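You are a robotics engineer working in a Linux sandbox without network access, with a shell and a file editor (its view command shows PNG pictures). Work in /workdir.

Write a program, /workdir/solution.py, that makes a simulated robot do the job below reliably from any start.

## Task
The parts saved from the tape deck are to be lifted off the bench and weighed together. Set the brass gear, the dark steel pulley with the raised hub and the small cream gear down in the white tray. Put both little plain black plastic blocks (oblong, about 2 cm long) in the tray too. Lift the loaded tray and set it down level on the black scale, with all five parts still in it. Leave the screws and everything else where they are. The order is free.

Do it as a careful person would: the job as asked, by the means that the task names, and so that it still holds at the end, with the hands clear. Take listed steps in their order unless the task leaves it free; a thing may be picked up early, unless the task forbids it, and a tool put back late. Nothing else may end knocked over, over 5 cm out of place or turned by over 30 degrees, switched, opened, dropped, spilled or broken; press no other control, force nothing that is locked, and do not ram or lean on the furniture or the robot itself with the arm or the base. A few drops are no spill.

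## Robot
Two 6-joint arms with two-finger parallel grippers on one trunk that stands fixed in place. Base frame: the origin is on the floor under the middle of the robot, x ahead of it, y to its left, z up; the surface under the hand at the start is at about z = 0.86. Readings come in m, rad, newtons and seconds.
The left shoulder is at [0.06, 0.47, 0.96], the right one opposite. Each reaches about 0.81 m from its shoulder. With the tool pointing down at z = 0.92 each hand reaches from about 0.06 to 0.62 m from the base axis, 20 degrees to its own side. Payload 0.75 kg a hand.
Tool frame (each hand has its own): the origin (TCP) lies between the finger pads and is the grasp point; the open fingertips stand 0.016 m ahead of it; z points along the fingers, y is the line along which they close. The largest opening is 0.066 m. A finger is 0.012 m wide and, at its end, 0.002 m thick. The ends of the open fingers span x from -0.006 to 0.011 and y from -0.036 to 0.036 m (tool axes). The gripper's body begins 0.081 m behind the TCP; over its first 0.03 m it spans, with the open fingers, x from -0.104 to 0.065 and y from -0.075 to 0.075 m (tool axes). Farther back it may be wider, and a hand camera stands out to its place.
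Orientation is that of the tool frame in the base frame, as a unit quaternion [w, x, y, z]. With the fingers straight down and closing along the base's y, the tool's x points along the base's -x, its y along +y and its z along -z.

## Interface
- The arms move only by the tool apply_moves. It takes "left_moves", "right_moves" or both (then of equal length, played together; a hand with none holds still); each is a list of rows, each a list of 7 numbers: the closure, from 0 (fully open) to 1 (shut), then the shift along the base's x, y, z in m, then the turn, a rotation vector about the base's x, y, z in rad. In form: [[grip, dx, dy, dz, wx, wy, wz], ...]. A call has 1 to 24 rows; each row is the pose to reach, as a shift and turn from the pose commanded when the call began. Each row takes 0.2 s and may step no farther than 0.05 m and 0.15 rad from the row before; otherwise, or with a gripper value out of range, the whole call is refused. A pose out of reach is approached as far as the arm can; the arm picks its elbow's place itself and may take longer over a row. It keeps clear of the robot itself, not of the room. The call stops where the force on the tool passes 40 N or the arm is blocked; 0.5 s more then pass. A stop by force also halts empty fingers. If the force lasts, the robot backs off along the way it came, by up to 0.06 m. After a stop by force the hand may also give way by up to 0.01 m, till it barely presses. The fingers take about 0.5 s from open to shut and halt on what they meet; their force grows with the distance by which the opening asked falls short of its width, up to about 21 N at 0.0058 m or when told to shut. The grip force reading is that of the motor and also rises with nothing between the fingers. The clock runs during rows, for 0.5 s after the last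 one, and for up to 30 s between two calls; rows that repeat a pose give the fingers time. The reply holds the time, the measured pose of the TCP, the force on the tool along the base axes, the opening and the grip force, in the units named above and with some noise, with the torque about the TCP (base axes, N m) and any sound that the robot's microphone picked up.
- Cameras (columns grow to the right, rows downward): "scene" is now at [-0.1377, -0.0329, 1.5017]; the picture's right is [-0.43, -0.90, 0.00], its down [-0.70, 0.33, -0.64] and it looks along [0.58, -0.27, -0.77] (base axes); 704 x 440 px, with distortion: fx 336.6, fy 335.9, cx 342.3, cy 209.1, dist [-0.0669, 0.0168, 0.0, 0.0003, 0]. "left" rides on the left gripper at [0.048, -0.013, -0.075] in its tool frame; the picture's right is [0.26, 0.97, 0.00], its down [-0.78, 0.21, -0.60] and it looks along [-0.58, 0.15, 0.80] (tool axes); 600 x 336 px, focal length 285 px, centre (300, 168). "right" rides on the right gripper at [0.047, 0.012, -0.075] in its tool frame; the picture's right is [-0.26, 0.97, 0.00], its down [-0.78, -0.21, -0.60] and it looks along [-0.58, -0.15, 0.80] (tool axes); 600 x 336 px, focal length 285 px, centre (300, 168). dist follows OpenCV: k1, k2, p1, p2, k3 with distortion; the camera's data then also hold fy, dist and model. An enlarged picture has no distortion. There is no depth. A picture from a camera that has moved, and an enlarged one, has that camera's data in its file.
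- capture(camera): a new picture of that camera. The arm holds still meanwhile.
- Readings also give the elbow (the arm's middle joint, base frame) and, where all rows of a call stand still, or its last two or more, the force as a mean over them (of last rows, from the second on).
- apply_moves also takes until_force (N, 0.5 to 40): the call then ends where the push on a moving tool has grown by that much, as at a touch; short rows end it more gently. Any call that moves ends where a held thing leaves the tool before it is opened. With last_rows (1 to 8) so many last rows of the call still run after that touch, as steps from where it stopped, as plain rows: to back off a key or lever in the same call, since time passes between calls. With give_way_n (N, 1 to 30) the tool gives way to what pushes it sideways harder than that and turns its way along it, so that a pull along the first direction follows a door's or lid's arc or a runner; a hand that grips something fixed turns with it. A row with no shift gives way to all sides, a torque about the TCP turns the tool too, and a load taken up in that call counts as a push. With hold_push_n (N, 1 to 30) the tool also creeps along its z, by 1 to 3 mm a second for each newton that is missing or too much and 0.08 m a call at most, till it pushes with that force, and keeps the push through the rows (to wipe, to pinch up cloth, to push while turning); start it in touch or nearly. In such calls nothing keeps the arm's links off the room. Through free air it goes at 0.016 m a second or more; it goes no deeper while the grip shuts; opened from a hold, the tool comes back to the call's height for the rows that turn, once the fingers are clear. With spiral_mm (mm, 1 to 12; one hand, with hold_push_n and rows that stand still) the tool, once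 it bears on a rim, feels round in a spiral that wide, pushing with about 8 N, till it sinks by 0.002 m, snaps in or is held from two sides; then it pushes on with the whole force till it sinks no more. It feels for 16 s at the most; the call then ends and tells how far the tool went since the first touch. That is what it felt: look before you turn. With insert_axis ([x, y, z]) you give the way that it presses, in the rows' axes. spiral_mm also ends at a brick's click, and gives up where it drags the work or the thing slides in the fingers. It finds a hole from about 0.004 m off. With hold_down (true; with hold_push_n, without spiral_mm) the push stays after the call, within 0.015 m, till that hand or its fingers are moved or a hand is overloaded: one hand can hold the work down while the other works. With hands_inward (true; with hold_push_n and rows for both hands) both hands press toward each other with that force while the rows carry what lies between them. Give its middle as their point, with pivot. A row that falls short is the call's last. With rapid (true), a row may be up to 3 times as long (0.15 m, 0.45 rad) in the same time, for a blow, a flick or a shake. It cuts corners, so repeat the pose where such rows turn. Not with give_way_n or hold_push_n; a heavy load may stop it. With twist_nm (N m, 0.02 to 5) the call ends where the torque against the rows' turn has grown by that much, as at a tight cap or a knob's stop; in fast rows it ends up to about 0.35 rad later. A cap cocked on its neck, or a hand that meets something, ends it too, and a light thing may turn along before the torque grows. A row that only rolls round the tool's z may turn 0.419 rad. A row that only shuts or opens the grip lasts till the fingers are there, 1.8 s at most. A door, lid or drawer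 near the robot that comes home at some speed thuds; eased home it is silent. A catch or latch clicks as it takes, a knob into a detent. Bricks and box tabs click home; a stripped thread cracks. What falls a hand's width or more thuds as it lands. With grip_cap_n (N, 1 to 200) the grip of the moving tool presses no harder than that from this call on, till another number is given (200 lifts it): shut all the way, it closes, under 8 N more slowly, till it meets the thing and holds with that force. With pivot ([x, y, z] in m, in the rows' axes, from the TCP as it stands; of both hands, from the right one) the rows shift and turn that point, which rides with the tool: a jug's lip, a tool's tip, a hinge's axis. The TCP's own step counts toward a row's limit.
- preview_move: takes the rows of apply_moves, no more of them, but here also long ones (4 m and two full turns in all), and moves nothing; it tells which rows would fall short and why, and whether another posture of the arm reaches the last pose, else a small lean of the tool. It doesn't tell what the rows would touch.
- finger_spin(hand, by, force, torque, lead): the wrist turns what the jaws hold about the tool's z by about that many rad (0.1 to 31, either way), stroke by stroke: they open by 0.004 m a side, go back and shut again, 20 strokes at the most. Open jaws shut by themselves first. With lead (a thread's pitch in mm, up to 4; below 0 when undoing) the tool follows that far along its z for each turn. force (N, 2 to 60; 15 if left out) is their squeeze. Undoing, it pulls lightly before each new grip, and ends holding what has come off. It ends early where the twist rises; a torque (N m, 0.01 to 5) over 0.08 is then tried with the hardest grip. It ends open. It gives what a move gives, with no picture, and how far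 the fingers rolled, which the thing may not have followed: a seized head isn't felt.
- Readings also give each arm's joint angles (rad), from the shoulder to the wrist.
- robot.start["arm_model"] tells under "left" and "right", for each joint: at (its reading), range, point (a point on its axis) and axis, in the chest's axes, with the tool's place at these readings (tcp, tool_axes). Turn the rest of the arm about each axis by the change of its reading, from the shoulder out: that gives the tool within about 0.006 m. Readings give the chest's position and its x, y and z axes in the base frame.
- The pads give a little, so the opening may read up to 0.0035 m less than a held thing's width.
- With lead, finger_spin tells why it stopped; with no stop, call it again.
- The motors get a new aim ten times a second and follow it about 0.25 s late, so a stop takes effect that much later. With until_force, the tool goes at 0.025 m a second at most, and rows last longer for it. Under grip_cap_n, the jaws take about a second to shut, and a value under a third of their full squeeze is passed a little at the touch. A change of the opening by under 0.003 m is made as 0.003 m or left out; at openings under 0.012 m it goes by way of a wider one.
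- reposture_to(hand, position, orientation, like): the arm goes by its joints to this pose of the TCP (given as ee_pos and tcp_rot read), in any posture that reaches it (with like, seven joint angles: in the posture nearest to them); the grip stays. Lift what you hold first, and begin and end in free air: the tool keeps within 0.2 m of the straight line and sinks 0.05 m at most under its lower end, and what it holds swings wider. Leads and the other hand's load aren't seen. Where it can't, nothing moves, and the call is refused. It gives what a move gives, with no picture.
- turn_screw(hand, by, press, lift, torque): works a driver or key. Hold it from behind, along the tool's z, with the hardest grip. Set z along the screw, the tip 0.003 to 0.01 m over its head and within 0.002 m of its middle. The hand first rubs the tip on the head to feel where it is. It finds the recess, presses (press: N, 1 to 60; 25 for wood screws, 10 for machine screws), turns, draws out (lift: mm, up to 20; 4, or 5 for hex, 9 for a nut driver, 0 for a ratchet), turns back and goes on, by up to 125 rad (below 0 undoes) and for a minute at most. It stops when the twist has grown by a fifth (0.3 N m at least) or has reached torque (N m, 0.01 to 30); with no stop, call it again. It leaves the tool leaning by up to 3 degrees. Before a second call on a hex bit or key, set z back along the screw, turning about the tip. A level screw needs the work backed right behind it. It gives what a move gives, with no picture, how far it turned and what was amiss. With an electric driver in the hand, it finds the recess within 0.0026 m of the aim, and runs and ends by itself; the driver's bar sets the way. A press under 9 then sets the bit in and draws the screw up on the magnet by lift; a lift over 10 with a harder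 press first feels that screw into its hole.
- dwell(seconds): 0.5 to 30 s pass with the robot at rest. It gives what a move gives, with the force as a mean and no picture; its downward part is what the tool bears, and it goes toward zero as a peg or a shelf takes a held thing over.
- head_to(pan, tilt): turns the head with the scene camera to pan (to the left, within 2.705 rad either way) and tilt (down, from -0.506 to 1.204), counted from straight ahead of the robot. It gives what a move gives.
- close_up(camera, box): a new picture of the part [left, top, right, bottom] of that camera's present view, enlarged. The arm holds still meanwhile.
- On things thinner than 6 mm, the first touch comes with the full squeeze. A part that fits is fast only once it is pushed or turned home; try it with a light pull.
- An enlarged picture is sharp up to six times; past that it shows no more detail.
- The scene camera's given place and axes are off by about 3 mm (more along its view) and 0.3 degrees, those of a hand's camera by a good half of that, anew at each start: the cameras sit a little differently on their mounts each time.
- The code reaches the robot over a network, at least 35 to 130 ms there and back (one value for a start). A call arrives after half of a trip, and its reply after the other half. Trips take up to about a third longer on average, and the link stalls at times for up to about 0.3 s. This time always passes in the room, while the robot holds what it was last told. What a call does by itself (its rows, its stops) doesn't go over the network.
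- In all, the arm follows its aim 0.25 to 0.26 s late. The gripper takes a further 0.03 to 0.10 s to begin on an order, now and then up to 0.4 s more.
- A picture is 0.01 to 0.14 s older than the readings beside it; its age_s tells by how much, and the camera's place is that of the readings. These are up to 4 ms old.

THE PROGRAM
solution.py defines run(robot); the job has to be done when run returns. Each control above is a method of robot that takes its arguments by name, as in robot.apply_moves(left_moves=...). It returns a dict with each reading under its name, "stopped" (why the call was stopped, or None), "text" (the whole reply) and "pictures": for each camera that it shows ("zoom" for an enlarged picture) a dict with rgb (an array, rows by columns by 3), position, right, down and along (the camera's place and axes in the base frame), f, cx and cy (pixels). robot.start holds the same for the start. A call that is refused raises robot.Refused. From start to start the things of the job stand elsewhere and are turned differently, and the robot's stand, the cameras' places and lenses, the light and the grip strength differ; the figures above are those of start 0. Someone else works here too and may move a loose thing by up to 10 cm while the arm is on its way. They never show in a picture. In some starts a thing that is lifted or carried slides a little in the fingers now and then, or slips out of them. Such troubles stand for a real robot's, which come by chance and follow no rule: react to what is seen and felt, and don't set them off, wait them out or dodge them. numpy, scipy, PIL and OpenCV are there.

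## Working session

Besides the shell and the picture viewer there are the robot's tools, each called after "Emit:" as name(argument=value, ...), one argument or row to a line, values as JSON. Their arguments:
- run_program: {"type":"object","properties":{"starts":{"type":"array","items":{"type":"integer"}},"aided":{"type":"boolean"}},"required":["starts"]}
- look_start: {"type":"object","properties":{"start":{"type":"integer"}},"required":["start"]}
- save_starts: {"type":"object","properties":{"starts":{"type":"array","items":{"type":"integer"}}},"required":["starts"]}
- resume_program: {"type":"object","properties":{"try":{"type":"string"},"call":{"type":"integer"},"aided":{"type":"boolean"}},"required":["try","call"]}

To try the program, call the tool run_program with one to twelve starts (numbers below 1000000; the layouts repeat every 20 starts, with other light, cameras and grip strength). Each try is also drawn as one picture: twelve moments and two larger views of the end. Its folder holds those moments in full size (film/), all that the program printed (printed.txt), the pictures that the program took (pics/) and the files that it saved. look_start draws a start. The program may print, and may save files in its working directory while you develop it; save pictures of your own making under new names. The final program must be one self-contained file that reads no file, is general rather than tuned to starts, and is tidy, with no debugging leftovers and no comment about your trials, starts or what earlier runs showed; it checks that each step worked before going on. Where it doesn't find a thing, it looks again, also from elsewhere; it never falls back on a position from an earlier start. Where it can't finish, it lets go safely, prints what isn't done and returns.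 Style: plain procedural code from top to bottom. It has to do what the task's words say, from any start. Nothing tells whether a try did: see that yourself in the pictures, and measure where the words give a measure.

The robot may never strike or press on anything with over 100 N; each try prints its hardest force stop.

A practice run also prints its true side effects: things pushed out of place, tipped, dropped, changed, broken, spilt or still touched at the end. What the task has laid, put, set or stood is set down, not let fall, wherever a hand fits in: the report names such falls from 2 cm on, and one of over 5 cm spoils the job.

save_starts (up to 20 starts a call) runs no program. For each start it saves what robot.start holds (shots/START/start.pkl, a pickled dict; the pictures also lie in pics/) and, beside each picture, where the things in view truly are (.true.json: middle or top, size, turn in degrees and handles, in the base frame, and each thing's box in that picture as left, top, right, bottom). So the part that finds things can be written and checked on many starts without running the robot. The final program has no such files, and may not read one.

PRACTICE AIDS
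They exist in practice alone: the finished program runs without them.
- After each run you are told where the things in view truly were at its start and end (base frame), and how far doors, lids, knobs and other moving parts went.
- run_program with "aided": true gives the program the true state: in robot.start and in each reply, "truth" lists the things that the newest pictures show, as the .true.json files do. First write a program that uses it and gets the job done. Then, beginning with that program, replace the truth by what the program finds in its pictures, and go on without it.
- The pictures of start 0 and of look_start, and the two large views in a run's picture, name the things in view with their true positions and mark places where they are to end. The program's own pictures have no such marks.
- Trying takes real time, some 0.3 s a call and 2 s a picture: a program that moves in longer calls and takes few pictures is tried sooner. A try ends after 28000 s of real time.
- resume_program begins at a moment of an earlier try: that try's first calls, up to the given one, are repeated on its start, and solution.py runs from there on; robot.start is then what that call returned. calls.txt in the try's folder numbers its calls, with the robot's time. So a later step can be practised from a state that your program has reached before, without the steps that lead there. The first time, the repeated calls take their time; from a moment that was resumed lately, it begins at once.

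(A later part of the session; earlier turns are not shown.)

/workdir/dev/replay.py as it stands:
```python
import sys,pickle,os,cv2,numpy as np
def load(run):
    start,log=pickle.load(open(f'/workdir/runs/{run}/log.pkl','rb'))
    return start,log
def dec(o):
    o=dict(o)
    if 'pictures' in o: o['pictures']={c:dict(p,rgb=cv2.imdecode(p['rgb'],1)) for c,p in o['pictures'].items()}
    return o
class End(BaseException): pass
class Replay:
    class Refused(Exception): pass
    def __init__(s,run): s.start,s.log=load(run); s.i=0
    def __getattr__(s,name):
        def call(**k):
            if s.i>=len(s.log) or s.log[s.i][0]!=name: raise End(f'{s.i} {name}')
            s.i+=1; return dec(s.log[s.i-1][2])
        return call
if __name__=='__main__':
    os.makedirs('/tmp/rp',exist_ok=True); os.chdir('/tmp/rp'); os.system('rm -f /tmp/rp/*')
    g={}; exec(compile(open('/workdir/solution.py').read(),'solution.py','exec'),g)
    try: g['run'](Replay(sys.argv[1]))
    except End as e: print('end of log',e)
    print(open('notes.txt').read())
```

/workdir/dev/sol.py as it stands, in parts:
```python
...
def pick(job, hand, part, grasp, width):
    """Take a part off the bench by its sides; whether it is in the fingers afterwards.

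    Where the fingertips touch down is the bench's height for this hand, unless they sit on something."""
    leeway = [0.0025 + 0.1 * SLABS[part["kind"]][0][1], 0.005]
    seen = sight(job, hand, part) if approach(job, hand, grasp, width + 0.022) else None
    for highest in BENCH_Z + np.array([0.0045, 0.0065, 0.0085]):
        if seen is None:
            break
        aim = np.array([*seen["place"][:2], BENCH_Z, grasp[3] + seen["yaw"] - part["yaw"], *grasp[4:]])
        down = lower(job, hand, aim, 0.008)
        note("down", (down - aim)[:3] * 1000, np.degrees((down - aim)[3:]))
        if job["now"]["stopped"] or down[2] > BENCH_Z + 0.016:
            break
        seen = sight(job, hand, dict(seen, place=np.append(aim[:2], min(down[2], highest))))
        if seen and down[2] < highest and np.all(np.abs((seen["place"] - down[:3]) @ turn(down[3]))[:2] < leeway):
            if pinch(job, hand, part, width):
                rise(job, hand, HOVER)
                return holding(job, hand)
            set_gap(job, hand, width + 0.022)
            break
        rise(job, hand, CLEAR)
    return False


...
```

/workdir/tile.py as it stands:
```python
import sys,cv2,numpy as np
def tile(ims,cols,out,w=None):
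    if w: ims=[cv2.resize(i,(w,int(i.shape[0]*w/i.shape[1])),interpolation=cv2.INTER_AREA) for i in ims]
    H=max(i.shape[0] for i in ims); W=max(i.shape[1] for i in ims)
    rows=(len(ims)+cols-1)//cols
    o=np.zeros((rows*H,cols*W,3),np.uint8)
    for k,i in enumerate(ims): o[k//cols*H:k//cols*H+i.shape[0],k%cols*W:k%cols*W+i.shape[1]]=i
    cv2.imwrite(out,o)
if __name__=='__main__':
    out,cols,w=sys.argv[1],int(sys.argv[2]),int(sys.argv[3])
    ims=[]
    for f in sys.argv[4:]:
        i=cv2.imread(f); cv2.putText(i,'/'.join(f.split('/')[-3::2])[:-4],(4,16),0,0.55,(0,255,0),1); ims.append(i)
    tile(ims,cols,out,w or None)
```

Emit:
run_program(
  starts=[319,308,301,303,307,309,313,315,316],
  aided=true,
)

```text
start 319: the program ran to its end; ended at 328 s after 325 calls; force stops 0; side effects: none; picture: runs/017_start319/film.png
truly, at the start (base frame, m): brass gear middle [0.381, 0.132, 0.866], turned -170.0 degrees; drip tray top [0.379, -0.091, 0.863], turned 176.0 degrees; drive pulley middle [0.502, 0.152, 0.867], turned -68.0 degrees; nylon pinion middle [0.29, 0.105, 0.866], turned 115.0 degrees; catch block middle [0.513, -0.038, 0.864], turned 28.0 degrees; drip tray middle [0.379, -0.091, 0.868], turned 176.0 degrees; catch block middle [0.536, -0.121, 0.864], turned -168.0 degrees; parts scale middle [0.39, -0.316, 0.869], turned 9.0 degrees; parts scale tare button middle [0.457, -0.393, 0.879], slid to -0.0 (shut 0.0, open 0.002); wire basket middle [0.43, 0.35, 0.894], turned -90.0 degrees; stripped tape transport middle [0.565, 0.05, 0.868], turned -87.0 degrees; 4.5 x 6 mm washer screw middle [0.597, -0.117, 0.866], turned -127.0 degrees; universal joint middle [0.606, -0.141, 0.867], turned 86.0 degrees; 5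 x 6 mm washer screw middle [0.603, -0.108, 0.865], turned -167.0 degrees; joint yoke middle [0.619, -0.147, 0.867], turned to 2.2 degrees (shut -40.0, open 40.0); screw dish middle [0.585, -0.37, 0.881], turned -90.0 degrees
truly, at the end (base frame, m): brass gear middle [0.35, -0.309, 0.888], turned -154.0 degrees; drip tray top [0.385, -0.298, 0.881], turned -171.0 degrees; drive pulley middle [0.415, -0.291, 0.889], turned -98.0 degrees; nylon pinion middle [0.351, -0.266, 0.888], turned 134.0 degrees; catch block middle [0.447, -0.314, 0.886], turned -24.0 degrees; drip tray middle [0.385, -0.298, 0.886], turned -171.0 degrees; catch block middle [0.438, -0.265, 0.886], turned -141.0 degrees; parts scale middle [0.39, -0.316, 0.869], turned 9.0 degrees; felt oil applicator middle [0.33, -0.71, 0.886], turned -90.0 degrees; parts scale tare button middle [0.457, -0.393, 0.879], slid to -0.0 (shut 0.0, open 0.002); wire basket middle [0.43, 0.35, 0.894], turned -90.0 degrees; bath start key middle [0.548, 0.515, 0.901], slid to -0.0 (shut 0.0, open 0.002); bath timer middle [0.542, 0.61, 0.895], turned to 0.0 degrees (shut -45.0, open 45.0); input selector middle [0.575, -0.57, 0.891], turned to -55.0 degrees (shut -55.0, open 55.0); bath lid middle [0.618, 0.56, 0.992], turned to -0.0 degrees (shut 0.0, open 100.0); tin of oiled felt middle [0.43, -0.755, 0.866], turned -90.0 degrees
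truly, parts that move: parts scale tare button slides from 0 (shut) to 2 (open) mm: -0 at the start, -0 to -0 on the way, -0 at the end; joint yoke turns from -40 (shut) to 40 (open) degrees: 2.2 at the start, 2.2 to 2.2 on the way, 2.2 at the end; bath start key slides from 0 (shut) to 2 (open) mm: -0 at the start, -0 to -0 on the way, -0 at the end; bath timer turns from -45 (shut) to 45 (open) degrees: 0 at the start, 0 to 0 on the way, 0 at the end; bath lid turns from 0 (shut) to 100 (open) degrees: -0 at the start, -0 to -0 on the way, -0 at the end; input selector turns from -55 (shut) to 55 (open) degrees: -55 at the start, -55 to -55 on the way, -55 at the end
The tray stands on the scale with all five parts in it.

start 308: the program ran to its end; ended at 365 s after 356 calls; force stops 0; side effects: none; picture: runs/017_start308/film.png
truly, at the start (base frame, m): brass gear middle [0.308, 0.187, 0.866], turned -22.0 degrees; drip tray top [0.346, -0.161, 0.863], turned -172.0 degrees; drive pulley middle [0.364, 0.035, 0.867], turned 130.0 degrees; nylon pinion middle [0.387, 0.142, 0.866], turned -65.0 degrees; catch block middle [0.608, -0.157, 0.864], turned -36.0 degrees; drip tray middle [0.346, -0.161, 0.868], turned -172.0 degrees; catch block middle [0.309, -0.034, 0.864], turned 127.0 degrees; parts scale middle [0.306, -0.425, 0.869], turned 69.0 degrees; wire basket middle [0.38, 0.3, 0.894], turned -90.0 degrees; stripped tape transport middle [0.515, 0.0, 0.868], turned -87.0 degrees; parts scale tare button middle [0.406, -0.405, 0.879], slid to -0.0 (shut 0.0, open 0.002); sponge middle [0.51, 0.28, 0.876]; 4.5 x 6 mm washer screw middle [0.547, -0.167, 0.866], turned -127.0 degrees; universal joint middle [0.556, -0.191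, 0.867], turned 86.0 degrees; 5 x 6 mm washer screw middle [0.553, -0.158, 0.865], turned -167.0 degrees; channel bracket middle [0.559, -0.081, 0.864], turned -81.0 degrees
truly, at the end (base frame, m): brass gear middle [0.278, -0.452, 0.888], turned -14.0 degrees; drip tray top [0.286, -0.42, 0.881], turned -111.0 degrees; drive pulley middle [0.302, -0.38, 0.889], turned -166.0 degrees; nylon pinion middle [0.24, -0.452, 0.888], turned -2.0 degrees; catch block middle [0.277, -0.411, 0.886], turned 16.0 degrees; drip tray middle [0.286, -0.42, 0.886], turned -111.0 degrees; catch block middle [0.342, -0.408, 0.886], turned -127.0 degrees; parts scale middle [0.306, -0.425, 0.869], turned 69.0 degrees; parts scale tare button middle [0.406, -0.405, 0.879], slid to -0.0 (shut 0.0, open 0.002); jug of deionised water middle [0.34, 0.72, 0.994], turned 0.0 degrees; bath start key middle [0.498, 0.465, 0.901], slid to -0.0 (shut 0.0, open 0.002); wire basket middle [0.38, 0.3, 0.894], turned -90.0 degrees; bath timer middle [0.492, 0.56, 0.895], turned to 0.0 degrees (shut -45.0, open 45.0); bath lid middle [0.568, 0.51, 0.992], turned to -0.0 degrees (shut 0.0, open 100.0); felt oil applicator middle [0.28, -0.76, 0.886], turned -90.0 degrees; input selector middle [0.525, -0.62, 0.891], turned to -55.0 degrees (shut -55.0, open 55.0)
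truly, parts that move: parts scale tare button slides from 0 (shut) to 2 (open) mm: -0 at the start, -0 to -0 on the way, -0 at the end; bath start key slides from 0 (shut) to 2 (open) mm: -0 at the start, -0 to -0 on the way, -0 at the end; bath timer turns from -45 (shut) to 45 (open) degrees: 0 at the start, 0 to 0 on the way, 0 at the end; bath lid turns from 0 (shut) to 100 (open) degrees: -0 at the start, -0 to -0 on the way, -0 at the end; input selector turns from -55 (shut) to 55 (open) degrees: -55 at the start, -55 to -55 on the way, -55 at the end; inner nylon roller turns from 0 (shut) to 360 (open) degrees: -0 at the start, -0 to -0 on the way, -0 at the end; joint yoke turns from -40 (shut) to 40 (open) degrees: 2.2 at the start, 2.2 to 2.2 on the way, 2.2 at the end; volume knob turns from -135 (shut) to 135 (open) degrees: -135 at the start, -135 to -135 on the way, -135 at the end
The tray stands on the scale with all five parts in it.

start 301: the program ran to its end; ended at 312 s after 307 calls; force stops 0; side effects: none; picture: runs/017_start301/film.png
truly, at the start (base frame, m): brass gear middle [0.31, 0.111, 0.866], turned -105.0 degrees; drip tray top [0.315, -0.078, 0.863], turned 64.0 degrees; drive pulley middle [0.331, 0.198, 0.867], turned -48.0 degrees; nylon pinion middle [0.414, 0.158, 0.866], turned -29.0 degrees; catch block middle [0.605, -0.127, 0.864], turned 126.0 degrees; drip tray middle [0.315, -0.078, 0.868], turned 64.0 degrees; catch block middle [0.423, 0.072, 0.864], turned 33.0 degrees; parts scale middle [0.302, -0.329, 0.869], turned 159.0 degrees; parts scale tare button middle [0.282, -0.229, 0.879], slid to -0.0 (shut 0.0, open 0.002); stripped tape transport middle [0.515, 0.05, 0.868],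 turned -87.0 degrees; wire basket middle [0.38, 0.35, 0.894], turned -90.0 degrees; 3 x 10 mm flange screw middle [0.535, -0.173, 0.863], turned 41.0 degrees; 4.5 x 6 mm washer screw middle [0.547, -0.117, 0.866], turned -127.0 degrees; channel bracket middle [0.559, -0.031, 0.864], turned -81.0 degrees; universal joint middle [0.556, -0.141, 0.867], turned 86.0 degrees; 3 x 8 mm tapping screw middle [0.544, -0.18, 0.862], turned -37.0 degrees
truly, at the end (base frame, m): brass gear middle [0.247, -0.324, 0.888], turned 158.0 degrees; drip tray top [0.289, -0.334, 0.881], turned -22.0 degrees; drive pulley middle [0.319, -0.334, 0.889], turned -131.0 degrees; nylon pinion middle [0.326, -0.372, 0.888], turned -72.0 degrees; catch block middle [0.279, -0.351, 0.886], turned 59.0 degrees; drip tray middle [0.289, -0.334, 0.886], turned -22.0 degrees; catch block middle [0.271, -0.288, 0.886], turned -114.0 degrees; parts scale middle [0.302, -0.329, 0.869], turned 159.0 degrees; wire basket middle [0.38, 0.35, 0.894], turned -90.0 degrees; felt oil applicator middle [0.28, -0.71, 0.886], turned -90.0 degrees; bath start key middle [0.498, 0.515, 0.901], slid to -0.0 (shut 0.0, open 0.002); bath timer middle [0.492, 0.61, 0.895], turned to 0.0 degrees (shut -45.0, open 45.0); bath lid middle [0.568, 0.56, 0.992], turned to -0.0 degrees (shut 0.0, open 100.0); input selector middle [0.525, -0.57, 0.891], turned to -55.0 degrees (shut -55.0, open 55.0); flat screwdriver middle [0.475, -0.68, 0.875], turned -87.0 degrees; parts scale tare button middle [0.282, -0.229, 0.879], slid to -0.0 (shut 0.0, open 0.002)
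truly, parts that move: parts scale tare button slides from 0 (shut) to 2 (open) mm: -0 at the start, -0 to -0 on the way, -0 at the end; bath start key slides from 0 (shut) to 2 (open) mm: -0 at the start, -0 to -0 on the way, -0 at the end; bath lid turns from 0 (shut) to 100 (open) degrees: -0 at the start, -0 to -0 on the way, -0 at the end; input selector turns from -55 (shut) to 55 (open) degrees: -55 at the start, -55 to -55 on the way, -55 at the end; bath timer turns from -45 (shut) to 45 (open) degrees: 0 at the start, 0 to 0 on the way, 0 at the end; volume knob turns from -135 (shut) to 135 (open) degrees: -135 at the start, -135 to -135 on the way, -135 at the end; joint yoke turns from -40 (shut) to 40 (open) degrees: 2.2 at the start, 2.2 to 2.2 on the way, 2.2 at the end; joint cross turns from -40 (shut) to 40 (open) degrees: -30.9 at the start, -30.9 to -30.9 on the way, -30.9 at the end
The tray stands on the scale with all five parts in it.

start 303: the program ran to its end; ended at 327 s after 316 calls; force stops 0; side effects: none; picture: runs/017_start303/film.png
truly, at the start (base frame, m): brass gear middle [0.225, 0.084, 0.866], turned 123.0 degrees; drip tray top [0.285, -0.058, 0.863], turned -19.0 degrees; drive pulley middle [0.331, 0.113, 0.867], turned 126.0 degrees; nylon pinion middle [0.409, 0.097, 0.866], turned -120.0 degrees; catch block middle [0.445, -0.055, 0.864], turned 106.0 degrees; drip tray middle [0.285, -0.058, 0.868], turned -19.0 degrees; catch block middle [0.413, 0.177, 0.864], turned 161.0 degrees; parts scale middle [0.294, -0.288, 0.869], turned -75.0 degrees; stripped tape transport middle [0.515, 0.1, 0.868], turned -87.0 degrees; parts scale tare button middle [0.225, -0.363, 0.879], slid to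 -0.0 (shut 0.0, open 0.002); push rivet middle [0.524, -0.094, 0.863], turned -37.0 degrees; wire basket middle [0.38, 0.4, 0.894], turned -90.0 degrees; thin panel nut middle [0.539, -0.098, 0.861], turned -72.0 degrees; channel bracket middle [0.559, 0.019, 0.864], turned -81.0 degrees; universal joint middle [0.556, -0.091, 0.867], turned 86.0 degrees; 4.5 x 6 mm washer screw middle [0.547, -0.067, 0.866], turned -127.0 degrees
truly, at the end (base frame, m): brass gear middle [0.318, -0.326, 0.888], turned 92.0 degrees; drip tray top [0.298, -0.288, 0.881], turned -76.0 degrees; drive pulley middle [0.279, -0.249, 0.889], turned 72.0 degrees; nylon pinion middle [0.299, -0.286, 0.888], turned 167.0 degrees; catch block middle [0.263, -0.338, 0.886], turned 106.0 degrees; drip tray middle [0.298, -0.288, 0.886], turned -76.0 degrees; catch block middle [0.321, -0.24, 0.886], turned 16.0 degrees; parts scale middle [0.294, -0.288, 0.869], turned -75.0 degrees; felt oil applicator middle [0.28, -0.66, 0.886], turned -90.0 degrees; wire basket middle [0.38, 0.4, 0.894], turned -90.0 degrees; parts scale tare button middle [0.225, -0.363, 0.879], slid to -0.0 (shut 0.0, open 0.002); bath start key middle [0.498, 0.565, 0.901], slid to -0.0 (shut 0.0, open 0.002); flat screwdriver middle [0.475, -0.63, 0.875], turned -87.0 degrees; tin of oiled felt middle [0.38, -0.705, 0.866], turned -90.0 degrees; input selector middle [0.525, -0.52, 0.891], turned to -55.0 degrees (shut -55.0, open 55.0); volume knob middle [0.525, -0.585, 0.891], turned to -135.0 degrees (shut -135.0, open 135.0)
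truly, parts that move: parts scale tare button slides from 0 (shut) to 2 (open) mm: -0 at the start, -0 to -0 on the way, -0 at the end; bath start key slides from 0 (shut) to 2 (open) mm: -0 at the start, -0 to -0 on the way, -0 at the end; input selector turns from -55 (shut) to 55 (open) degrees: -55 at the start, -55 to -55 on the way, -55 at the end; volume knob turns from -135 (shut) to 135 (open) degrees: -135 at the start, -135 to -135 on the way, -135 at the end; bath lid turns from 0 (shut) to 100 (open) degrees: -0 at the start, -0 to -0 on the way, -0 at the end; bath timer turns from -45 (shut) to 45 (open) degrees: 0 at the start, 0 to 0 on the way, 0 at the end
The tray stands on the scale with all five parts in it.

start 307: the program ran to its end; ended at 350 s after 337 calls; force stops 0; side effects: none; picture: runs/017_start307/film.png
truly, at the start (base frame, m): brass gear middle [0.261, 0.229, 0.866], turned 52.0 degrees; drip tray top [0.279, -0.071, 0.863], turned 151.0 degrees; drive pulley middle [0.337, 0.224, 0.867], turned -36.0 degrees; nylon pinion middle [0.427, -0.011, 0.866], turned 171.0 degrees; catch block middle [0.458, -0.136, 0.864], turned 102.0 degrees; drip tray middle [0.279, -0.071, 0.868], turned 151.0 degrees; catch block middle [0.419, 0.05, 0.864], turned 141.0 degrees; parts scale middle [0.29, -0.352, 0.869], turned 15.0 degrees; stripped tape transport middle [0.515, 0.05, 0.868], turned -87.0 degrees; 4.5 x 6 mm washer screw middle [0.547, -0.117, 0.866], turned -127.0 degrees; 5 x 6 mm washer screw middle [0.553, -0.108, 0.865], turned -167.0 degrees; universal joint middle [0.556, -0.141, 0.867], turned 86.0 degrees; channel bracket middle [0.559, -0.031, 0.864], turned -81.0 degrees; joint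 yoke middle [0.569, -0.147, 0.867], turned to 2.2 degrees (shut -40.0, open 40.0); wire basket middle [0.38, 0.35, 0.894], turned -90.0 degrees; parts scale tare button middle [0.365, -0.421, 0.879], slid to -0.0 (shut 0.0, open 0.002)
truly, at the end (base frame, m): brass gear middle [0.306, -0.318, 0.888], turned 62.0 degrees; drip tray top [0.285, -0.346, 0.881], turned -165.0 degrees; drive pulley middle [0.249, -0.355, 0.889], turned -14.0 degrees; nylon pinion middle [0.332, -0.36, 0.888], turned -141.0 degrees; catch block middle [0.292, -0.36, 0.886], turned 114.0 degrees; drip tray middle [0.285, -0.346, 0.886], turned -165.0 degrees; catch block middle [0.248, -0.316, 0.886], turned 96.0 degrees; parts scale middle [0.29, -0.352, 0.869], turned 15.0 degrees; parts scale tare button middle [0.365, -0.421, 0.879], slid to -0.0 (shut 0.0, open 0.002); wire basket middle [0.38, 0.35, 0.894], turned -90.0 degrees; felt oil applicator middle [0.28, -0.71, 0.886], turned -90.0 degrees; bath start key middle [0.498, 0.515, 0.901], slid to -0.0 (shut 0.0, open 0.002); bath timer middle [0.492, 0.61, 0.895], turned to 0.0 degrees (shut -45.0, open 45.0); bath lid middle [0.568, 0.56, 0.992], turned to -0.0 degrees (shut 0.0, open 100.0); jug of deionised water middle [0.34, 0.77, 0.994], turned 0.0 degrees; input selector middle [0.525, -0.57, 0.891], turned to -55.0 degrees (shut -55.0, open 55.0)
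truly, parts that move: joint yoke turns from -40 (shut) to 40 (open) degrees: 2.2 at the start, 2.2 to 2.2 on the way, 2.2 at the end; parts scale tare button slides from 0 (shut) to 2 (open) mm: -0 at the start, -0 to -0 on the way, -0 at the end; bath start key slides from 0 (shut) to 2 (open) mm: -0 at the start, -0 to -0 on the way, -0 at the end; bath lid turns from 0 (shut) to 100 (open) degrees: -0 at the start, -0 to -0 on the way, -0 at the end; input selector turns from -55 (shut) to 55 (open) degrees: -55 at the start, -55 to -55 on the way, -55 at the end; bath timer turns from -45 (shut) to 45 (open) degrees: 0 at the start, 0 to 0 on the way, 0 at the end; volume knob turns from -135 (shut) to 135 (open) degrees: -135 at the start, -135 to -135 on the way, -135 at the end
The tray stands on the scale with all five parts in it.

start 309: the program ran to its end; ended at 334 s after 310 calls; force stops 0; side effects: none; picture: runs/017_start309/film.png
truly, at the start (base frame, m): brass gear middle [0.381, 0.116, 0.866], turned -43.0 degrees; drip tray top [0.286, -0.104, 0.863], turned -66.0 degrees; drive pulley middle [0.233, 0.078, 0.867], turned -66.0 degrees; nylon pinion middle [0.495, 0.077, 0.866], turned 151.0 degrees; catch block middle [0.434, -0.104, 0.864], turned 108.0 degrees; drip tray middle [0.286, -0.104, 0.868], turned -66.0 degrees; catch block middle [0.471, -0.196, 0.864], turned -117.0 degrees; parts scale middle [0.317, -0.47, 0.869], turned -77.0 degrees; stripped tape transport middle [0.515, 0.0, 0.868], turned -87.0 degrees; wire basket middle [0.38, 0.3, 0.894], turned -90.0 degrees; 3 x 10 mm flange screw middle [0.535, -0.223, 0.863], turned 41.0 degrees; sponge middle [0.51, 0.28, 0.876]; 4.5 x 6 mm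 washer screw middle [0.547, -0.167, 0.866], turned -127.0 degrees; 3 x 8 mm tapping screw middle [0.544, -0.23, 0.862], turned -37.0 degrees; universal joint middle [0.556, -0.191, 0.867], turned 86.0 degrees; 5 x 6 mm washer screw middle [0.553, -0.158, 0.865], turned -167.0 degrees
truly, at the end (base frame, m): brass gear middle [0.356, -0.495, 0.888], turned -58.0 degrees; drip tray top [0.335, -0.463, 0.881], turned -77.0 degrees; drive pulley middle [0.316, -0.439, 0.889], turned -106.0 degrees; nylon pinion middle [0.358, -0.431, 0.888], turned -157.0 degrees; catch block middle [0.309, -0.511, 0.886], turned 115.0 degrees; drip tray middle [0.335, -0.463, 0.886], turned -77.0 degrees; catch block middle [0.349, -0.396, 0.886], turned 2.0 degrees; parts scale middle [0.317, -0.47, 0.869], turned -77.0 degrees; parts scale tare button middle [0.245, -0.543, 0.879], slid to -0.0 (shut 0.0, open 0.002); jug of deionised water middle [0.34, 0.72, 0.994], turned 0.0 degrees; bath start key middle [0.498, 0.465, 0.901], slid to -0.0 (shut 0.0, open 0.002); bath timer middle [0.492, 0.56, 0.895], turned to 0.0 degrees (shut -45.0, open 45.0); wire basket middle [0.38, 0.3, 0.894], turned -90.0 degrees; bath lid middle [0.568, 0.51, 0.992], turned to -0.0 degrees (shut 0.0, open 100.0); felt oil applicator middle [0.28, -0.76, 0.886], turned -90.0 degrees; input selector middle [0.525, -0.62, 0.891], turned to -55.0 degrees (shut -55.0, open 55.0)
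truly, parts that move: bath start key slides from 0 (shut) to 2 (open) mm: -0 at the start, -0 to -0 on the way, -0 at the end; bath timer turns from -45 (shut) to 45 (open) degrees: 0 at the start, 0 to 0 on the way, 0 at the end; bath lid turns from 0 (shut) to 100 (open) degrees: -0 at the start, -0 to -0 on the way, -0 at the end; parts scale tare button slides from 0 (shut) to 2 (open) mm: -0 at the start, -0 to -0 on the way, -0 at the end; input selector turns from -55 (shut) to 55 (open) degrees: -55 at the start, -55 to -55 on the way, -55 at the end; dryer start key slides from 0 (shut) to 2 (open) mm: -0 at the start, -0 to -0 on the way, -0 at the end; joint cross turns from -40 (shut) to 40 (open) degrees: -30.9 at the start, -30.9 to -30.9 on the way, -30.9 at the end; joint yoke turns from -40 (shut) to 40 (open) degrees: 2.2 at the start, 2.2 to 2.2 on the way, 2.2 at the end
The tray stands on the scale with all five parts in it.

start 313: the program ran to its end; ended at 384 s after 371 calls; force stops 0; side effects: none; picture: runs/017_start313/film.png
truly, at the start (base frame, m): brass gear middle [0.419, 0.265, 0.866], turned 52.0 degrees; drip tray top [0.358, -0.044, 0.863], turned -109.0 degrees; drive pulley middle [0.298, 0.239, 0.867], turned -6.0 degrees; nylon pinion middle [0.559, 0.174, 0.866], turned 156.0 degrees; catch block middle [0.527, 0.008, 0.864], turned -92.0 degrees; drip tray middle [0.358, -0.044, 0.868], turned -109.0 degrees; parts scale middle [0.354, -0.339, 0.869], turned -69.0 degrees; wire basket middle [0.43, 0.4, 0.894], turned -90.0 degrees; stripped tape transport middle [0.565, 0.1, 0.868], turned -87.0 degrees; 4.5 x 6 mm washer screw middle [0.597, -0.067, 0.866], turned -127.0 degrees; 5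 x 6 mm washer screw middle [0.603, -0.058, 0.865], turned -167.0 degrees; universal joint middle [0.606, -0.091, 0.867], turned 86.0 degrees; channel bracket middle [0.609, 0.019, 0.864], turned -81.0 degrees; joint yoke middle [0.619, -0.097, 0.867], turned to 2.2 degrees (shut -40.0, open 40.0); sponge middle [0.56, 0.38, 0.876]; parts scale tare button middle [0.294, -0.422, 0.879], slid to -0.0 (shut 0.0, open 0.002)
truly, at the end (base frame, m): brass gear middle [0.396, -0.363, 0.888], turned 42.0 degrees; drip tray top [0.367, -0.33, 0.881], turned -68.0 degrees; drive pulley middle [0.338, -0.299, 0.889], turned 23.0 degrees; nylon pinion middle [0.37, -0.327, 0.888], turned -153.0 degrees; catch block middle [0.362, -0.383, 0.886], turned -94.0 degrees; drip tray middle [0.367, -0.33, 0.886], turned -68.0 degrees; catch block middle [0.376, -0.27, 0.886], turned -154.0 degrees; parts scale middle [0.354, -0.339, 0.869], turned -69.0 degrees; parts scale tare button middle [0.294, -0.422, 0.879], slid to -0.0 (shut 0.0, open 0.002); felt oil applicator middle [0.33, -0.66, 0.886], turned -90.0 degrees; wire basket middle [0.43, 0.4, 0.894], turned -90.0 degrees; tin of oiled felt middle [0.43, -0.705, 0.866], turned -90.0 degrees; bath start key middle [0.548, 0.565, 0.901], slid to -0.0 (shut 0.0, open 0.002); flat screwdriver middle [0.525, -0.63, 0.875], turned -87.0 degrees; input selector middle [0.575, -0.52, 0.891], turned to -55.0 degrees (shut -55.0, open 55.0); jug of deionised water middle [0.39, 0.82, 0.994], turned 0.0 degrees
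truly, parts that move: joint yoke turns from -40 (shut) to 40 (open) degrees: 2.2 at the start, 2.2 to 2.2 on the way, 2.2 at the end; parts scale tare button slides from 0 (shut) to 2 (open) mm: -0 at the start, -0 to -0 on the way, -0 at the end; bath start key slides from 0 (shut) to 2 (open) mm: -0 at the start, -0 to -0 on the way, -0 at the end; bath timer turns from -45 (shut) to 45 (open) degrees: 0 at the start, 0 to 0 on the way, 0 at the end; input selector turns from -55 (shut) to 55 (open) degrees: -55 at the start, -55 to -55 on the way, -55 at the end; volume knob turns from -135 (shut) to 135 (open) degrees: -135 at the start, -135 to -135 on the way, -135 at the end
The tray stands on the scale with all five parts in it.

start 315: the program ran to its end; ended at 335 s after 325 calls; force stops 0; side effects: none; picture: runs/017_start315/film.png
truly, at the start (base frame, m): brass gear middle [0.238, 0.184, 0.866], turned 171.0 degrees; drip tray top [0.299, -0.138, 0.863], turned 109.0 degrees; drive pulley middle [0.328, 0.217, 0.867], turned 151.0 degrees; nylon pinion middle [0.266, 0.105, 0.866], turned 79.0 degrees; catch block middle [0.605, -0.132, 0.864], turned -160.0 degrees; drip tray middle [0.299, -0.138, 0.868], turned 109.0 degrees; catch block middle [0.408, -0.016, 0.864], turned 52.0 degrees; parts scale middle [0.32, -0.363, 0.869], turned 1.0 degrees; stripped tape transport middle [0.515, 0.05, 0.868], turned -87.0 degrees; 3 x 10 mm flange screw middle [0.535, -0.173, 0.863], turned 41.0 degrees; wire basket middle [0.38, 0.35, 0.894], turned -90.0 degrees; channel bracket middle [0.559, -0.031, 0.864], turned -81.0 degrees; universal joint middle [0.556, -0.141, 0.867], turned 86.0 degrees; 4.5 x 6 mm washer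 screw middle [0.547, -0.117, 0.866], turned -127.0 degrees; 5 x 6 mm washer screw middle [0.553, -0.108, 0.865], turned -167.0 degrees; joint yoke middle [0.569, -0.147, 0.867], turned to 2.2 degrees (shut -40.0, open 40.0)
truly, at the end (base frame, m): brass gear middle [0.275, -0.356, 0.888], turned 49.0 degrees; drip tray top [0.322, -0.348, 0.881], turned 0.0 degrees; drive pulley middle [0.359, -0.337, 0.889], turned -34.0 degrees; nylon pinion middle [0.317, -0.357, 0.888], turned 14.0 degrees; catch block middle [0.277, -0.315, 0.886], turned 85.0 degrees; drip tray middle [0.322, -0.348, 0.886], turned 0.0 degrees; catch block middle [0.368, -0.376, 0.886], turned -71.0 degrees; parts scale middle [0.32, -0.363, 0.869], turned 1.0 degrees; parts scale tare button middle [0.376, -0.448, 0.879], slid to -0.0 (shut 0.0, open 0.002); wire basket middle [0.38, 0.35, 0.894], turned -90.0 degrees; felt oil applicator middle [0.28, -0.71, 0.886], turned -90.0 degrees; bath start key middle [0.498, 0.515, 0.901], slid to -0.0 (shut 0.0, open 0.002); jug of deionised water middle [0.34, 0.77, 0.994], turned 0.0 degrees; input selector middle [0.525, -0.57, 0.891], turned to -55.0 degrees (shut -55.0, open 55.0); bath timer middle [0.492, 0.61, 0.895], turned to 0.0 degrees (shut -45.0, open 45.0); bath lid middle [0.568, 0.56, 0.992], turned to -0.0 degrees (shut 0.0, open 100.0)
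truly, parts that move: joint yoke turns from -40 (shut) to 40 (open) degrees: 2.2 at the start, 2.2 to 2.2 on the way, 2.2 at the end; bath lid turns from 0 (shut) to 100 (open) degrees: -0 at the start, -0 to -0 on the way, -0 at the end; parts scale tare button slides from 0 (shut) to 2 (open) mm: -0 at the start, -0 to -0 on the way, -0 at the end; input selector turns from -55 (shut) to 55 (open) degrees: -55 at the start, -55 to -55 on the way, -55 at the end; volume knob turns from -135 (shut) to 135 (open) degrees: -135 at the start, -135 to -135 on the way, -135 at the end; bath start key slides from 0 (shut) to 2 (open) mm: -0 at the start, -0 to -0 on the way, -0 at the end; bath timer turns from -45 (shut) to 45 (open) degrees: 0 at the start, 0 to 0 on the way, 0 at the end; inner nylon roller turns from 0 (shut) to 360 (open) degrees: -0 at the start, -0 to -0 on the way, -0 at the end
The tray stands on the scale with all five parts in it.

start 316: the program ran to its end; ended at 331 s after 318 calls; force stops 0; side effects: none; picture: runs/017_start316/film.png
truly, at the start (base frame, m): brass gear middle [0.395, 0.042, 0.866], turned -113.0 degrees; drip tray top [0.396, -0.088, 0.863], turned -172.0 degrees; drive pulley middle [0.318, 0.235, 0.867], turned 135.0 degrees; nylon pinion middle [0.539, 0.233, 0.866], turned -155.0 degrees; catch block middle [0.537, -0.106, 0.864], turned 175.0 degrees; drip tray middle [0.396, -0.088, 0.868], turned -172.0 degrees; catch block middle [0.422, 0.14, 0.864], turned 176.0 degrees; parts scale middle [0.346, -0.323, 0.869], turned -108.0 degrees; parts scale tare button middle [0.247, -0.349, 0.879], slid to -0.0 (shut 0.0, open 0.002); stripped tape transport middle [0.565, 0.1, 0.868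], turned -87.0 degrees; 4.5 x 6 mm washer screw middle [0.597, -0.067, 0.866], turned -127.0 degrees; universal joint middle [0.606, -0.091, 0.867], turned 86.0 degrees; 5 x 6 mm washer screw middle [0.603, -0.058, 0.865], turned -167.0 degrees; channel bracket middle [0.609, 0.019, 0.864], turned -81.0 degrees; joint yoke middle [0.619, -0.097, 0.867], turned to 2.2 degrees (shut -40.0, open 40.0); wire basket middle [0.43, 0.4, 0.894], turned -90.0 degrees
truly, at the end (base frame, m): brass gear middle [0.355, -0.365, 0.888], turned -109.0 degrees; drip tray top [0.351, -0.324, 0.881], turned -109.0 degrees; drive pulley middle [0.352, -0.297, 0.889], turned 164.0 degrees; nylon pinion middle [0.308, -0.347, 0.888], turned -148.0 degrees; catch block middle [0.379, -0.27, 0.886], turned -131.0 degrees; drip tray middle [0.351, -0.324, 0.886], turned -109.0 degrees; catch block middle [0.403, -0.292, 0.886], turned -173.0 degrees; parts scale middle [0.346, -0.323, 0.869], turned -108.0 degrees; parts scale tare button middle [0.247, -0.349, 0.879], slid to -0.0 (shut 0.0, open 0.002); felt oil applicator middle [0.33, -0.66, 0.886], turned -90.0 degrees; wire basket middle [0.43, 0.4, 0.894], turned -90.0 degrees; tin of oiled felt middle [0.43, -0.705, 0.866], turned -90.0 degrees; flat screwdriver middle [0.525, -0.63, 0.875], turned -87.0 degrees; bath start key middle [0.548, 0.565, 0.901], slid to -0.0 (shut 0.0, open 0.002); input selector middle [0.575, -0.52, 0.891], turned to -55.0 degrees (shut -55.0, open 55.0); volume knob middle [0.575, -0.585, 0.891], turned to -135.0 degrees (shut -135.0, open 135.0)
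truly, parts that move: parts scale tare button slides from 0 (shut) to 2 (open) mm: -0 at the start, -0 to -0 on the way, -0 at the end; joint yoke turns from -40 (shut) to 40 (open) degrees: 2.2 at the start, 2.2 to 2.2 on the way, 2.2 at the end; bath lid turns from 0 (shut) to 100 (open) degrees: -0 at the start, -0 to -0 on the way, -0 at the end; input selector turns from -55 (shut) to 55 (open) degrees: -55 at the start, -55 to -55 on the way, -55 at the end; volume knob turns from -135 (shut) to 135 (open) degrees: -135 at the start, -135 to -135 on the way, -135 at the end; bath start key slides from 0 (shut) to 2 (open) mm: -0 at the start, -0 to -0 on the way, -0 at the end
The tray stands on the scale with all five parts in it.
```

```bash
cd /workdir; for d in runs/017_*; do echo "$d transfers $(grep -c transfer $d/notes.txt) sets $(grep -c '\] set' $d/notes.txt) downs $(grep -c '\] down' $d/notes.txt) gaps $(grep -c '\] gap' $d/notes.txt) minsight $(grep sight $d/notes.txt | awk '{print $NF}' | sort -n | head -2 | tr '\n' ' ') calib $(grep calib $d/notes.txt | awk '{print $NF}' | tr '\n' ' ') tray $(grep -A4 weigh $d/notes.txt | grep 'down\|set' | sed 's/[][]/ /g' | awk '{printf "%.1f ", $5}')"; done; cat dev/ev.py; grep -v "in tray\|again\|plan\|tray" runs/017_start313/notes.txt | cut -c1-120 | tail -28
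```

```text
runs/017_start301 transfers 5 sets 6 downs 6 gaps 6 minsight 0.4789 0.5997  calib 213 249  tray -3.2 
runs/017_start303 transfers 6 sets 6 downs 6 gaps 6 minsight 0.08936 0.5004  calib 220 168  tray 2.4 
runs/017_start307 transfers 6 sets 6 downs 6 gaps 6 minsight 0.02768 0.4709  calib 220 178  tray -0.4 
runs/017_start308 transfers 6 sets 7 downs 7 gaps 7 minsight 0.5853 0.6099  calib 212 204  tray -2.0 
runs/017_start309 transfers 5 sets 6 downs 6 gaps 6 minsight 0.5216 0.5906  calib 184 186  tray 1.4 
runs/017_start313 transfers 6 sets 6 downs 10 gaps 6 minsight 0.5486 0.6161  calib 194 269  tray 4.3 
runs/017_start315 transfers 5 sets 6 downs 7 gaps 6 minsight 0.6051 0.6313  calib 223 226  tray -0.1 
runs/017_start316 transfers 5 sets 6 downs 7 gaps 6 minsight 0.4499 0.5314  calib 183 215  tray -0.5 
runs/017_start319 transfers 5 sets 6 downs 8 gaps 6 minsight 0.5516 0.6077  calib 177 223  tray 1.3 
"""truth changes of the job's things, call by call (aided runs)"""
import sys; sys.path.insert(0,'/workdir/dev')
from replay import *
np.set_printoptions(suppress=True,precision=3)
NM=['brass gear','drive pulley','nylon pinion','catch block','drip tray','parts scale']
for r in sys.argv[1:]:
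    start,log=load(r); last={}; print('==',r)
    for i,(n,k,o) in enumerate(log):
        for t in o.get('truth',[]):
            if t['name'] in NM and 'centre' in t:
                key=t['name'].split()[-1]+('%d'%round(t['size'][1]*1000) if 'block' in t['name'] else '')
                c=np.array(t['centre'])
                if key not in last or np.linalg.norm(c-last[key])>0.008:
                    if key in last and ('-a' in os.environ.get('O','') or not abs(c[2]-0.887)<0.003): print(' ',i+1,key,last[key],'->',c,'tilt',t['tilt'],'yaw',t['yaw'])
                    last[key]=c
[170] down [2.064 0.504 1.978] [0.135 0.283 0.134]
[171] sight block [-1.5  -0.25  0.  ] 0.7166
[184] down [-0.157 -0.067  1.845] [ 0.279 -0.236  0.036]
[185] sight block [ 0.422 -0.422  0.   ] 0.7068
[186] gap 0.0076 0.0095 15.8
[200] set [-0.515 -2.827  1.528] [-0.404  0.297  0.004]
[213] survey block 0.519 0.005,
[219] calib right [ 0.873 -2.652  3.683  0.997 -2.936  1.27 ] [ 1.444 -2.111  0.333] 269
[219] transfer right [0.519 0.005 0.86  0.33  0.62  0.   ] [ 0.313 -0.083  0.864  0.291  0.62  -0.   ]
[224] sight block [ 4.3 12.8  0. ] 0.7955
[231] down [ 4.6  2.9 11.4] [ 0.232  0.66  -0.044]
[232] sight block [-1.25  1.    0.  ] 0.7586
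[247] down [-2.  -0.3  8.3] [-0.423  0.359  0.607]
[248] sight block [-2.672 -1.547  0.   ] 0.7517
[262] down [0.5 0.  8.1] [-0.033  0.761  0.123]
[263] sight block [-2.953 -0.703  0.   ] 0.7185
[279] survey block 0.519 0.005,
[279] transfer left [ 0.519  0.005  0.86  -0.232  0.62   0.   ] [ 0.313 -0.083  0.864 -0.791  0.62   0.   ]
[284] sight block [ 0.6 -6.7  0. ] 0.8317
[293] down [-0.143 -0.396  2.613] [-0.049  0.155 -0.12 ]
[294] sight block [-3.506  0.204  0.   ] 0.7989
[295] gap 0.0162 0.0165 3.8
[314] set [-2.653  0.904  2.032] [-0.492  0.235 -0.401]
[328] weigh 0.7918 [ 0.411 -0.065  0.864  1.229  0.     0.   ] [ 0.411 -0.309  0.882  1.95   0.     0.   ]
[333] hover 
[340] down [2.2 1.1 4.3] [ 0.097  0.545 -0.124]
[341] gap 0.0023
[359] set [1.01  0.213 0.77 ] [ 0.29   0.045 -0.148]
```

```bash
cd /workdir/runs/017_start313; python3 ../../tile.py /tmp/t.png 3 560 v224_sight.jpg v232_sight.jpg v263_sight.jpg v294_sight.jpg v333_hover.jpg m213.jpg; cd /workdir; python3 dev/ev.py 017_start313 017_start308 017_start303 017_start307 | cut -c1-120 | head -50
```

```text
== 017_start313
  34 pulley [0.298 0.239 0.867] -> [0.306 0.233 0.903] tilt 6 yaw -5.0
  35 pulley [0.306 0.233 0.903] -> [0.315 0.193 0.913] tilt 8 yaw -7.0
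  36 pulley [0.315 0.193 0.913] -> [0.324 0.154 0.903] tilt 5 yaw -10.0
  37 pulley [0.324 0.154 0.903] -> [0.33  0.116 0.901] tilt 4 yaw -12.0
  38 pulley [0.33  0.116 0.901] -> [0.34  0.077 0.901] tilt 4 yaw -14.0
  39 pulley [0.34  0.077 0.901] -> [0.348 0.036 0.903] tilt 3 yaw -17.0
  40 pulley [0.348 0.036 0.903] -> [ 0.359 -0.002  0.901] tilt 3 yaw -19.0
  42 pulley [ 0.359 -0.002  0.901] -> [ 0.358 -0.003  0.893] tilt 2 yaw -19.0
  44 pulley [ 0.358 -0.002  0.885] -> [0.356 0.    0.872] tilt 0 yaw -19.0
  79 gear [0.419 0.265 0.866] -> [0.427 0.262 0.897] tilt 4 yaw 53.0
  80 gear [0.427 0.262 0.897] -> [0.419 0.21  0.912] tilt 6 yaw 45.0
  81 gear [0.419 0.21  0.912] -> [0.407 0.158 0.898] tilt 4 yaw 37.0
  82 gear [0.407 0.158 0.898] -> [0.397 0.11  0.899] tilt 4 yaw 30.0
  83 gear [0.397 0.11  0.899] -> [0.389 0.06  0.899] tilt 4 yaw 23.0
  84 gear [0.389 0.06  0.899] -> [0.379 0.013 0.9  ] tilt 3 yaw 15.0
  85 gear [0.379 0.013 0.9  ] -> [ 0.37  -0.037  0.899] tilt 3 yaw 8.0
  86 gear [ 0.37  -0.037  0.899] -> [ 0.361 -0.086  0.9  ] tilt 3 yaw 1.0
  89 gear [ 0.361 -0.086  0.9  ] -> [ 0.36  -0.085  0.881] tilt 1 yaw 0.0
  90 gear [ 0.36  -0.085  0.881] -> [ 0.359 -0.084  0.871] tilt 1 yaw 1.0
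  125 pinion [0.559 0.174 0.866] -> [0.569 0.171 0.892] tilt 3 yaw 157.0
  126 pinion [0.569 0.171 0.892] -> [0.57  0.17  0.903] tilt 4 yaw 157.0
  127 pinion [0.57  0.17  0.903] -> [0.52  0.196 0.908] tilt 4 yaw 158.0
  128 pinion [0.52  0.196 0.908] -> [0.466 0.227 0.907] tilt 3 yaw 159.0
  129 pinion [0.466 0.227 0.907] -> [0.443 0.177 0.916] tilt 4 yaw 161.0
  130 pinion [0.443 0.177 0.916] -> [0.426 0.119 0.909] tilt 4 yaw 162.0
  131 pinion [0.426 0.119 0.909] -> [0.405 0.066 0.903] tilt 3 yaw 163.0
  132 pinion [0.405 0.066 0.903] -> [0.383 0.011 0.9  ] tilt 2 yaw 164.0
  133 pinion [0.383 0.011 0.9  ] -> [ 0.365 -0.042  0.899] tilt 2 yaw 165.0
  135 pinion [ 0.365 -0.042  0.899] -> [ 0.365 -0.043  0.89 ] tilt 1 yaw 165.0
  136 pinion [ 0.365 -0.043  0.89 ] -> [ 0.363 -0.042  0.882] tilt 0 yaw 165.0
  137 pinion [ 0.363 -0.042  0.882] -> [ 0.363 -0.041  0.874] tilt 1 yaw 165.0
  188 block12 [0.449 0.085 0.887] -> [0.45  0.083 0.901] tilt 18 yaw -171.0
  189 block12 [0.45  0.083 0.901] -> [0.432 0.053 0.916] tilt 17 yaw -177.0
  190 block12 [0.432 0.053 0.916] -> [0.408 0.018 0.911] tilt 18 yaw 177.0
  191 block12 [0.408 0.018 0.911] -> [ 0.408 -0.006  0.9  ] tilt 19 yaw 165.0
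  193 block12 [ 0.408 -0.006  0.9  ] -> [ 0.407 -0.006  0.891] tilt 20 yaw 164.0
  194 block12 [ 0.407 -0.006  0.891] -> [ 0.406 -0.005  0.878] tilt 21 yaw 164.0
  195 block12 [ 0.406 -0.005  0.878] -> [ 0.405 -0.004  0.87 ] tilt 21 yaw 164.0
  296 block9 [0.527 0.008 0.864] -> [0.53  0.005 0.875] tilt 1 yaw -102.0
  297 block9 [0.53  0.005 0.875] -> [0.533 0.002 0.9  ] tilt 3 yaw -102.0
  298 block9 [0.533 0.002 0.9  ] -> [ 0.488 -0.017  0.906] tilt 4 yaw -109.0
  299 block9 [ 0.488 -0.017  0.906] -> [ 0.436 -0.037  0.901] tilt 3 yaw -117.0
  300 block9 [ 0.436 -0.037  0.901] -> [ 0.386 -0.056  0.898] tilt 3 yaw -124.0
  301 block9 [ 0.386 -0.056  0.898] -> [ 0.356 -0.068  0.899] tilt 3 yaw -129.0
  302 block9 [ 0.356 -0.068  0.899] -> [ 0.324 -0.082  0.897] tilt 3 yaw -134.0
  307 block9 [ 0.324 -0.082  0.897] -> [ 0.321 -0.079  0.882] tilt 2 yaw -135.0
  308 block9 [ 0.321 -0.079  0.882] -> [ 0.321 -0.077  0.87 ] tilt 1 yaw -135.0
  341 gear [ 0.359 -0.084  0.871] -> [ 0.367 -0.087  0.87 ] tilt 0 yaw 1.0
  341 pulley [0.356 0.    0.872] -> [ 0.366 -0.001  0.871] tilt 0 yaw -18.0Traceback (most recent call last):
  File "/workdir/dev/ev.py", line 14, in <module>
    if key in last and ('-a' in os.environ.get('O','') or not abs(c[2]-0.887)<0.003): print(' ',i+1,key,last[key],'->',c,'tilt',t['tilt'],'yaw',t['yaw'])
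                                                                                      ~~~~~^^^^^^^^^^^^^^^^^^^^^^^^^^^^^^^^^^^^^^^^^^^^^^^^^^^^^^^^^^^^^^
BrokenPipeError: [Errno 32] Broken pipe
```

View /tmp/t.png

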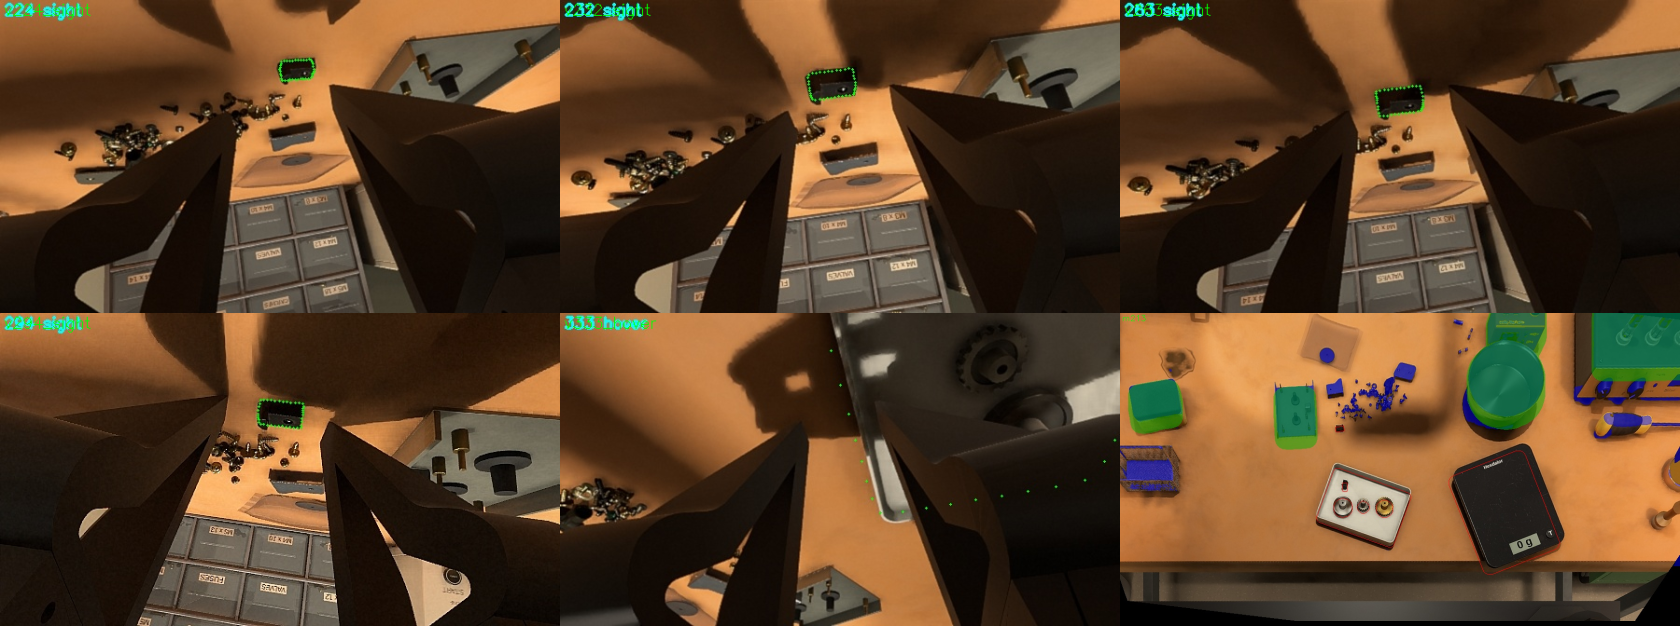

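```bash
cd /workdir; sed -i 's/np.array(\[0.0045, 0.0065, 0.0085\])/np.array([0.005, 0.009, 0.012])/' dev/sol.py; cat > dev/slide.py <<'EOF'
"""how held things move relative to the hand (aided runs)"""
import sys,glob; sys.path.insert(0,'/workdir/dev')
from replay import *
from scipy.spatial.transform import Rotation as R
NM=['brass gear','drive pulley','nylon pinion','catch block','drip tray']
for d in sorted(sum([glob.glob('/workdir/runs/'+a) for a in sys.argv[1:]],[])):
    r=os.path.basename(d); start,log=load(r); last={}
    for i,(n,k,o) in enumerate(log):
        if n!='apply_moves': continue
        hand='left' if 'left_moves' in k else 'right'
        p=np.array(o[hand+'_ee_pos']); A=R.from_quat(np.roll(o[hand+'_tcp_rot'],-1)).as_matrix()
        held=o[hand+'_gripper_force']>1.5 and p[2]>0.893
        cur={}
        for t in o.get('truth',[]):
            if t['name'] in NM and 'centre' in t and held and t['centre'][2]>0.878:
                c=(np.array(t['centre'])-p)@A
                if np.linalg.norm(c)<(0.1 if t['name']=='drip tray' and o[hand+'_finger_gap']<0.004 else 0.03 if t['name']!='drip tray' and o[hand+'_finger_gap']>0.004 else 0):
                    cur[t['name']]=(c,t['tilt'],o[hand+'_finger_gap'])
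                    if t['name'] in last:
                        dd=(c-last[t['name']][0])*1000
                        if np.abs(dd).max()>2.2+1.5*(t['name']=='drip tray') or abs(t['tilt']-last[t['name']][1])>6: print(r,i+1,t['name'],np.round(dd,1),last[t['name']][1],'->',t['tilt'],'gap %.1f %.1f'%(last[t['name']][2]*1000,cur[t['name']][2]*1000))
        last=cur
EOF
python3 dev/slide.py '009_*' '016_*' '017_*' | head -40
```

```text
009_start217 222 catch block [-0.6  2.3  0.8] 22 -> 22 gap 7.3 7.3
009_start217 224 catch block [0.  2.7 1.7] 22 -> 22 gap 7.3 7.3
009_start218 225 catch block [ 0.8 -2.5  0.9] 1 -> 2 gap 8.3 8.3
009_start218 226 catch block [ 0.6 -2.2  1.3] 2 -> 3 gap 8.3 8.3
009_start218 228 catch block [-1.9 -2.4  1.3] 3 -> 2 gap 8.3 8.3
009_start218 229 catch block [-2.9 -0.7  0.4] 2 -> 1 gap 8.3 8.3
016_start305 131 nylon pinion [ 2.3 -0.5 -0.4] 2 -> 2 gap 24.4 24.4
016_start305 133 nylon pinion [2.6 0.5 0.1] 2 -> 2 gap 24.4 24.4
016_start305 234 catch block [-0.9 -1.8  0.9] 43 -> 25 gap 9.0 7.6
016_start305 236 catch block [-2.3 -0.1 -0.5] 25 -> 25 gap 7.3 7.3
016_start308 152 nylon pinion [1.3 0.8 2.4] 1 -> 1 gap 24.4 24.4
016_start317 190 catch block [-1.5 -2.7  0.2] 3 -> 3 gap 16.5 16.5
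016_start317 192 catch block [-3.1 -2.2  1. ] 4 -> 4 gap 16.5 16.5
016_start317 193 catch block [-3.1 -0.2  0.2] 4 -> 5 gap 16.5 16.5
016_start317 194 catch block [-2.3 -0.   0.6] 5 -> 6 gap 16.5 16.5
016_start317 237 catch block [-0.9 -2.7 -1.2] 3 -> 2 gap 14.8 14.8
016_start317 238 catch block [ 0.8 -2.6 -0.8] 2 -> 3 gap 14.8 14.8
016_start317 241 catch block [ 3.2 -0.1 -1.6] 2 -> 3 gap 14.8 14.8
016_start317 242 catch block [ 2.5 -0.  -0.9] 3 -> 4 gap 14.8 14.8
016_start318 257 catch block [-2.8  0.2  0.3] 3 -> 3 gap 16.0 16.0
016_start319 40 drive pulley [-0.   2.3  0.9] 4 -> 3 gap 38.0 38.0
017_start308 330 drip tray [ 0.2 -1.5  7.5] 1 -> 3 gap 2.2 2.2
017_start309 41 drive pulley [ 1.6 -0.9  2.9] 4 -> 7 gap 37.7 37.7
017_start309 143 nylon pinion [ 3.1  0.1 -0.8] 2 -> 2 gap 24.4 24.4
017_start316 202 catch block [-1.7  1.6  2.3] 22 -> 23 gap 7.3 7.3
017_start316 204 catch block [-1.5  2.6  1.3] 23 -> 24 gap 7.3 7.3
```

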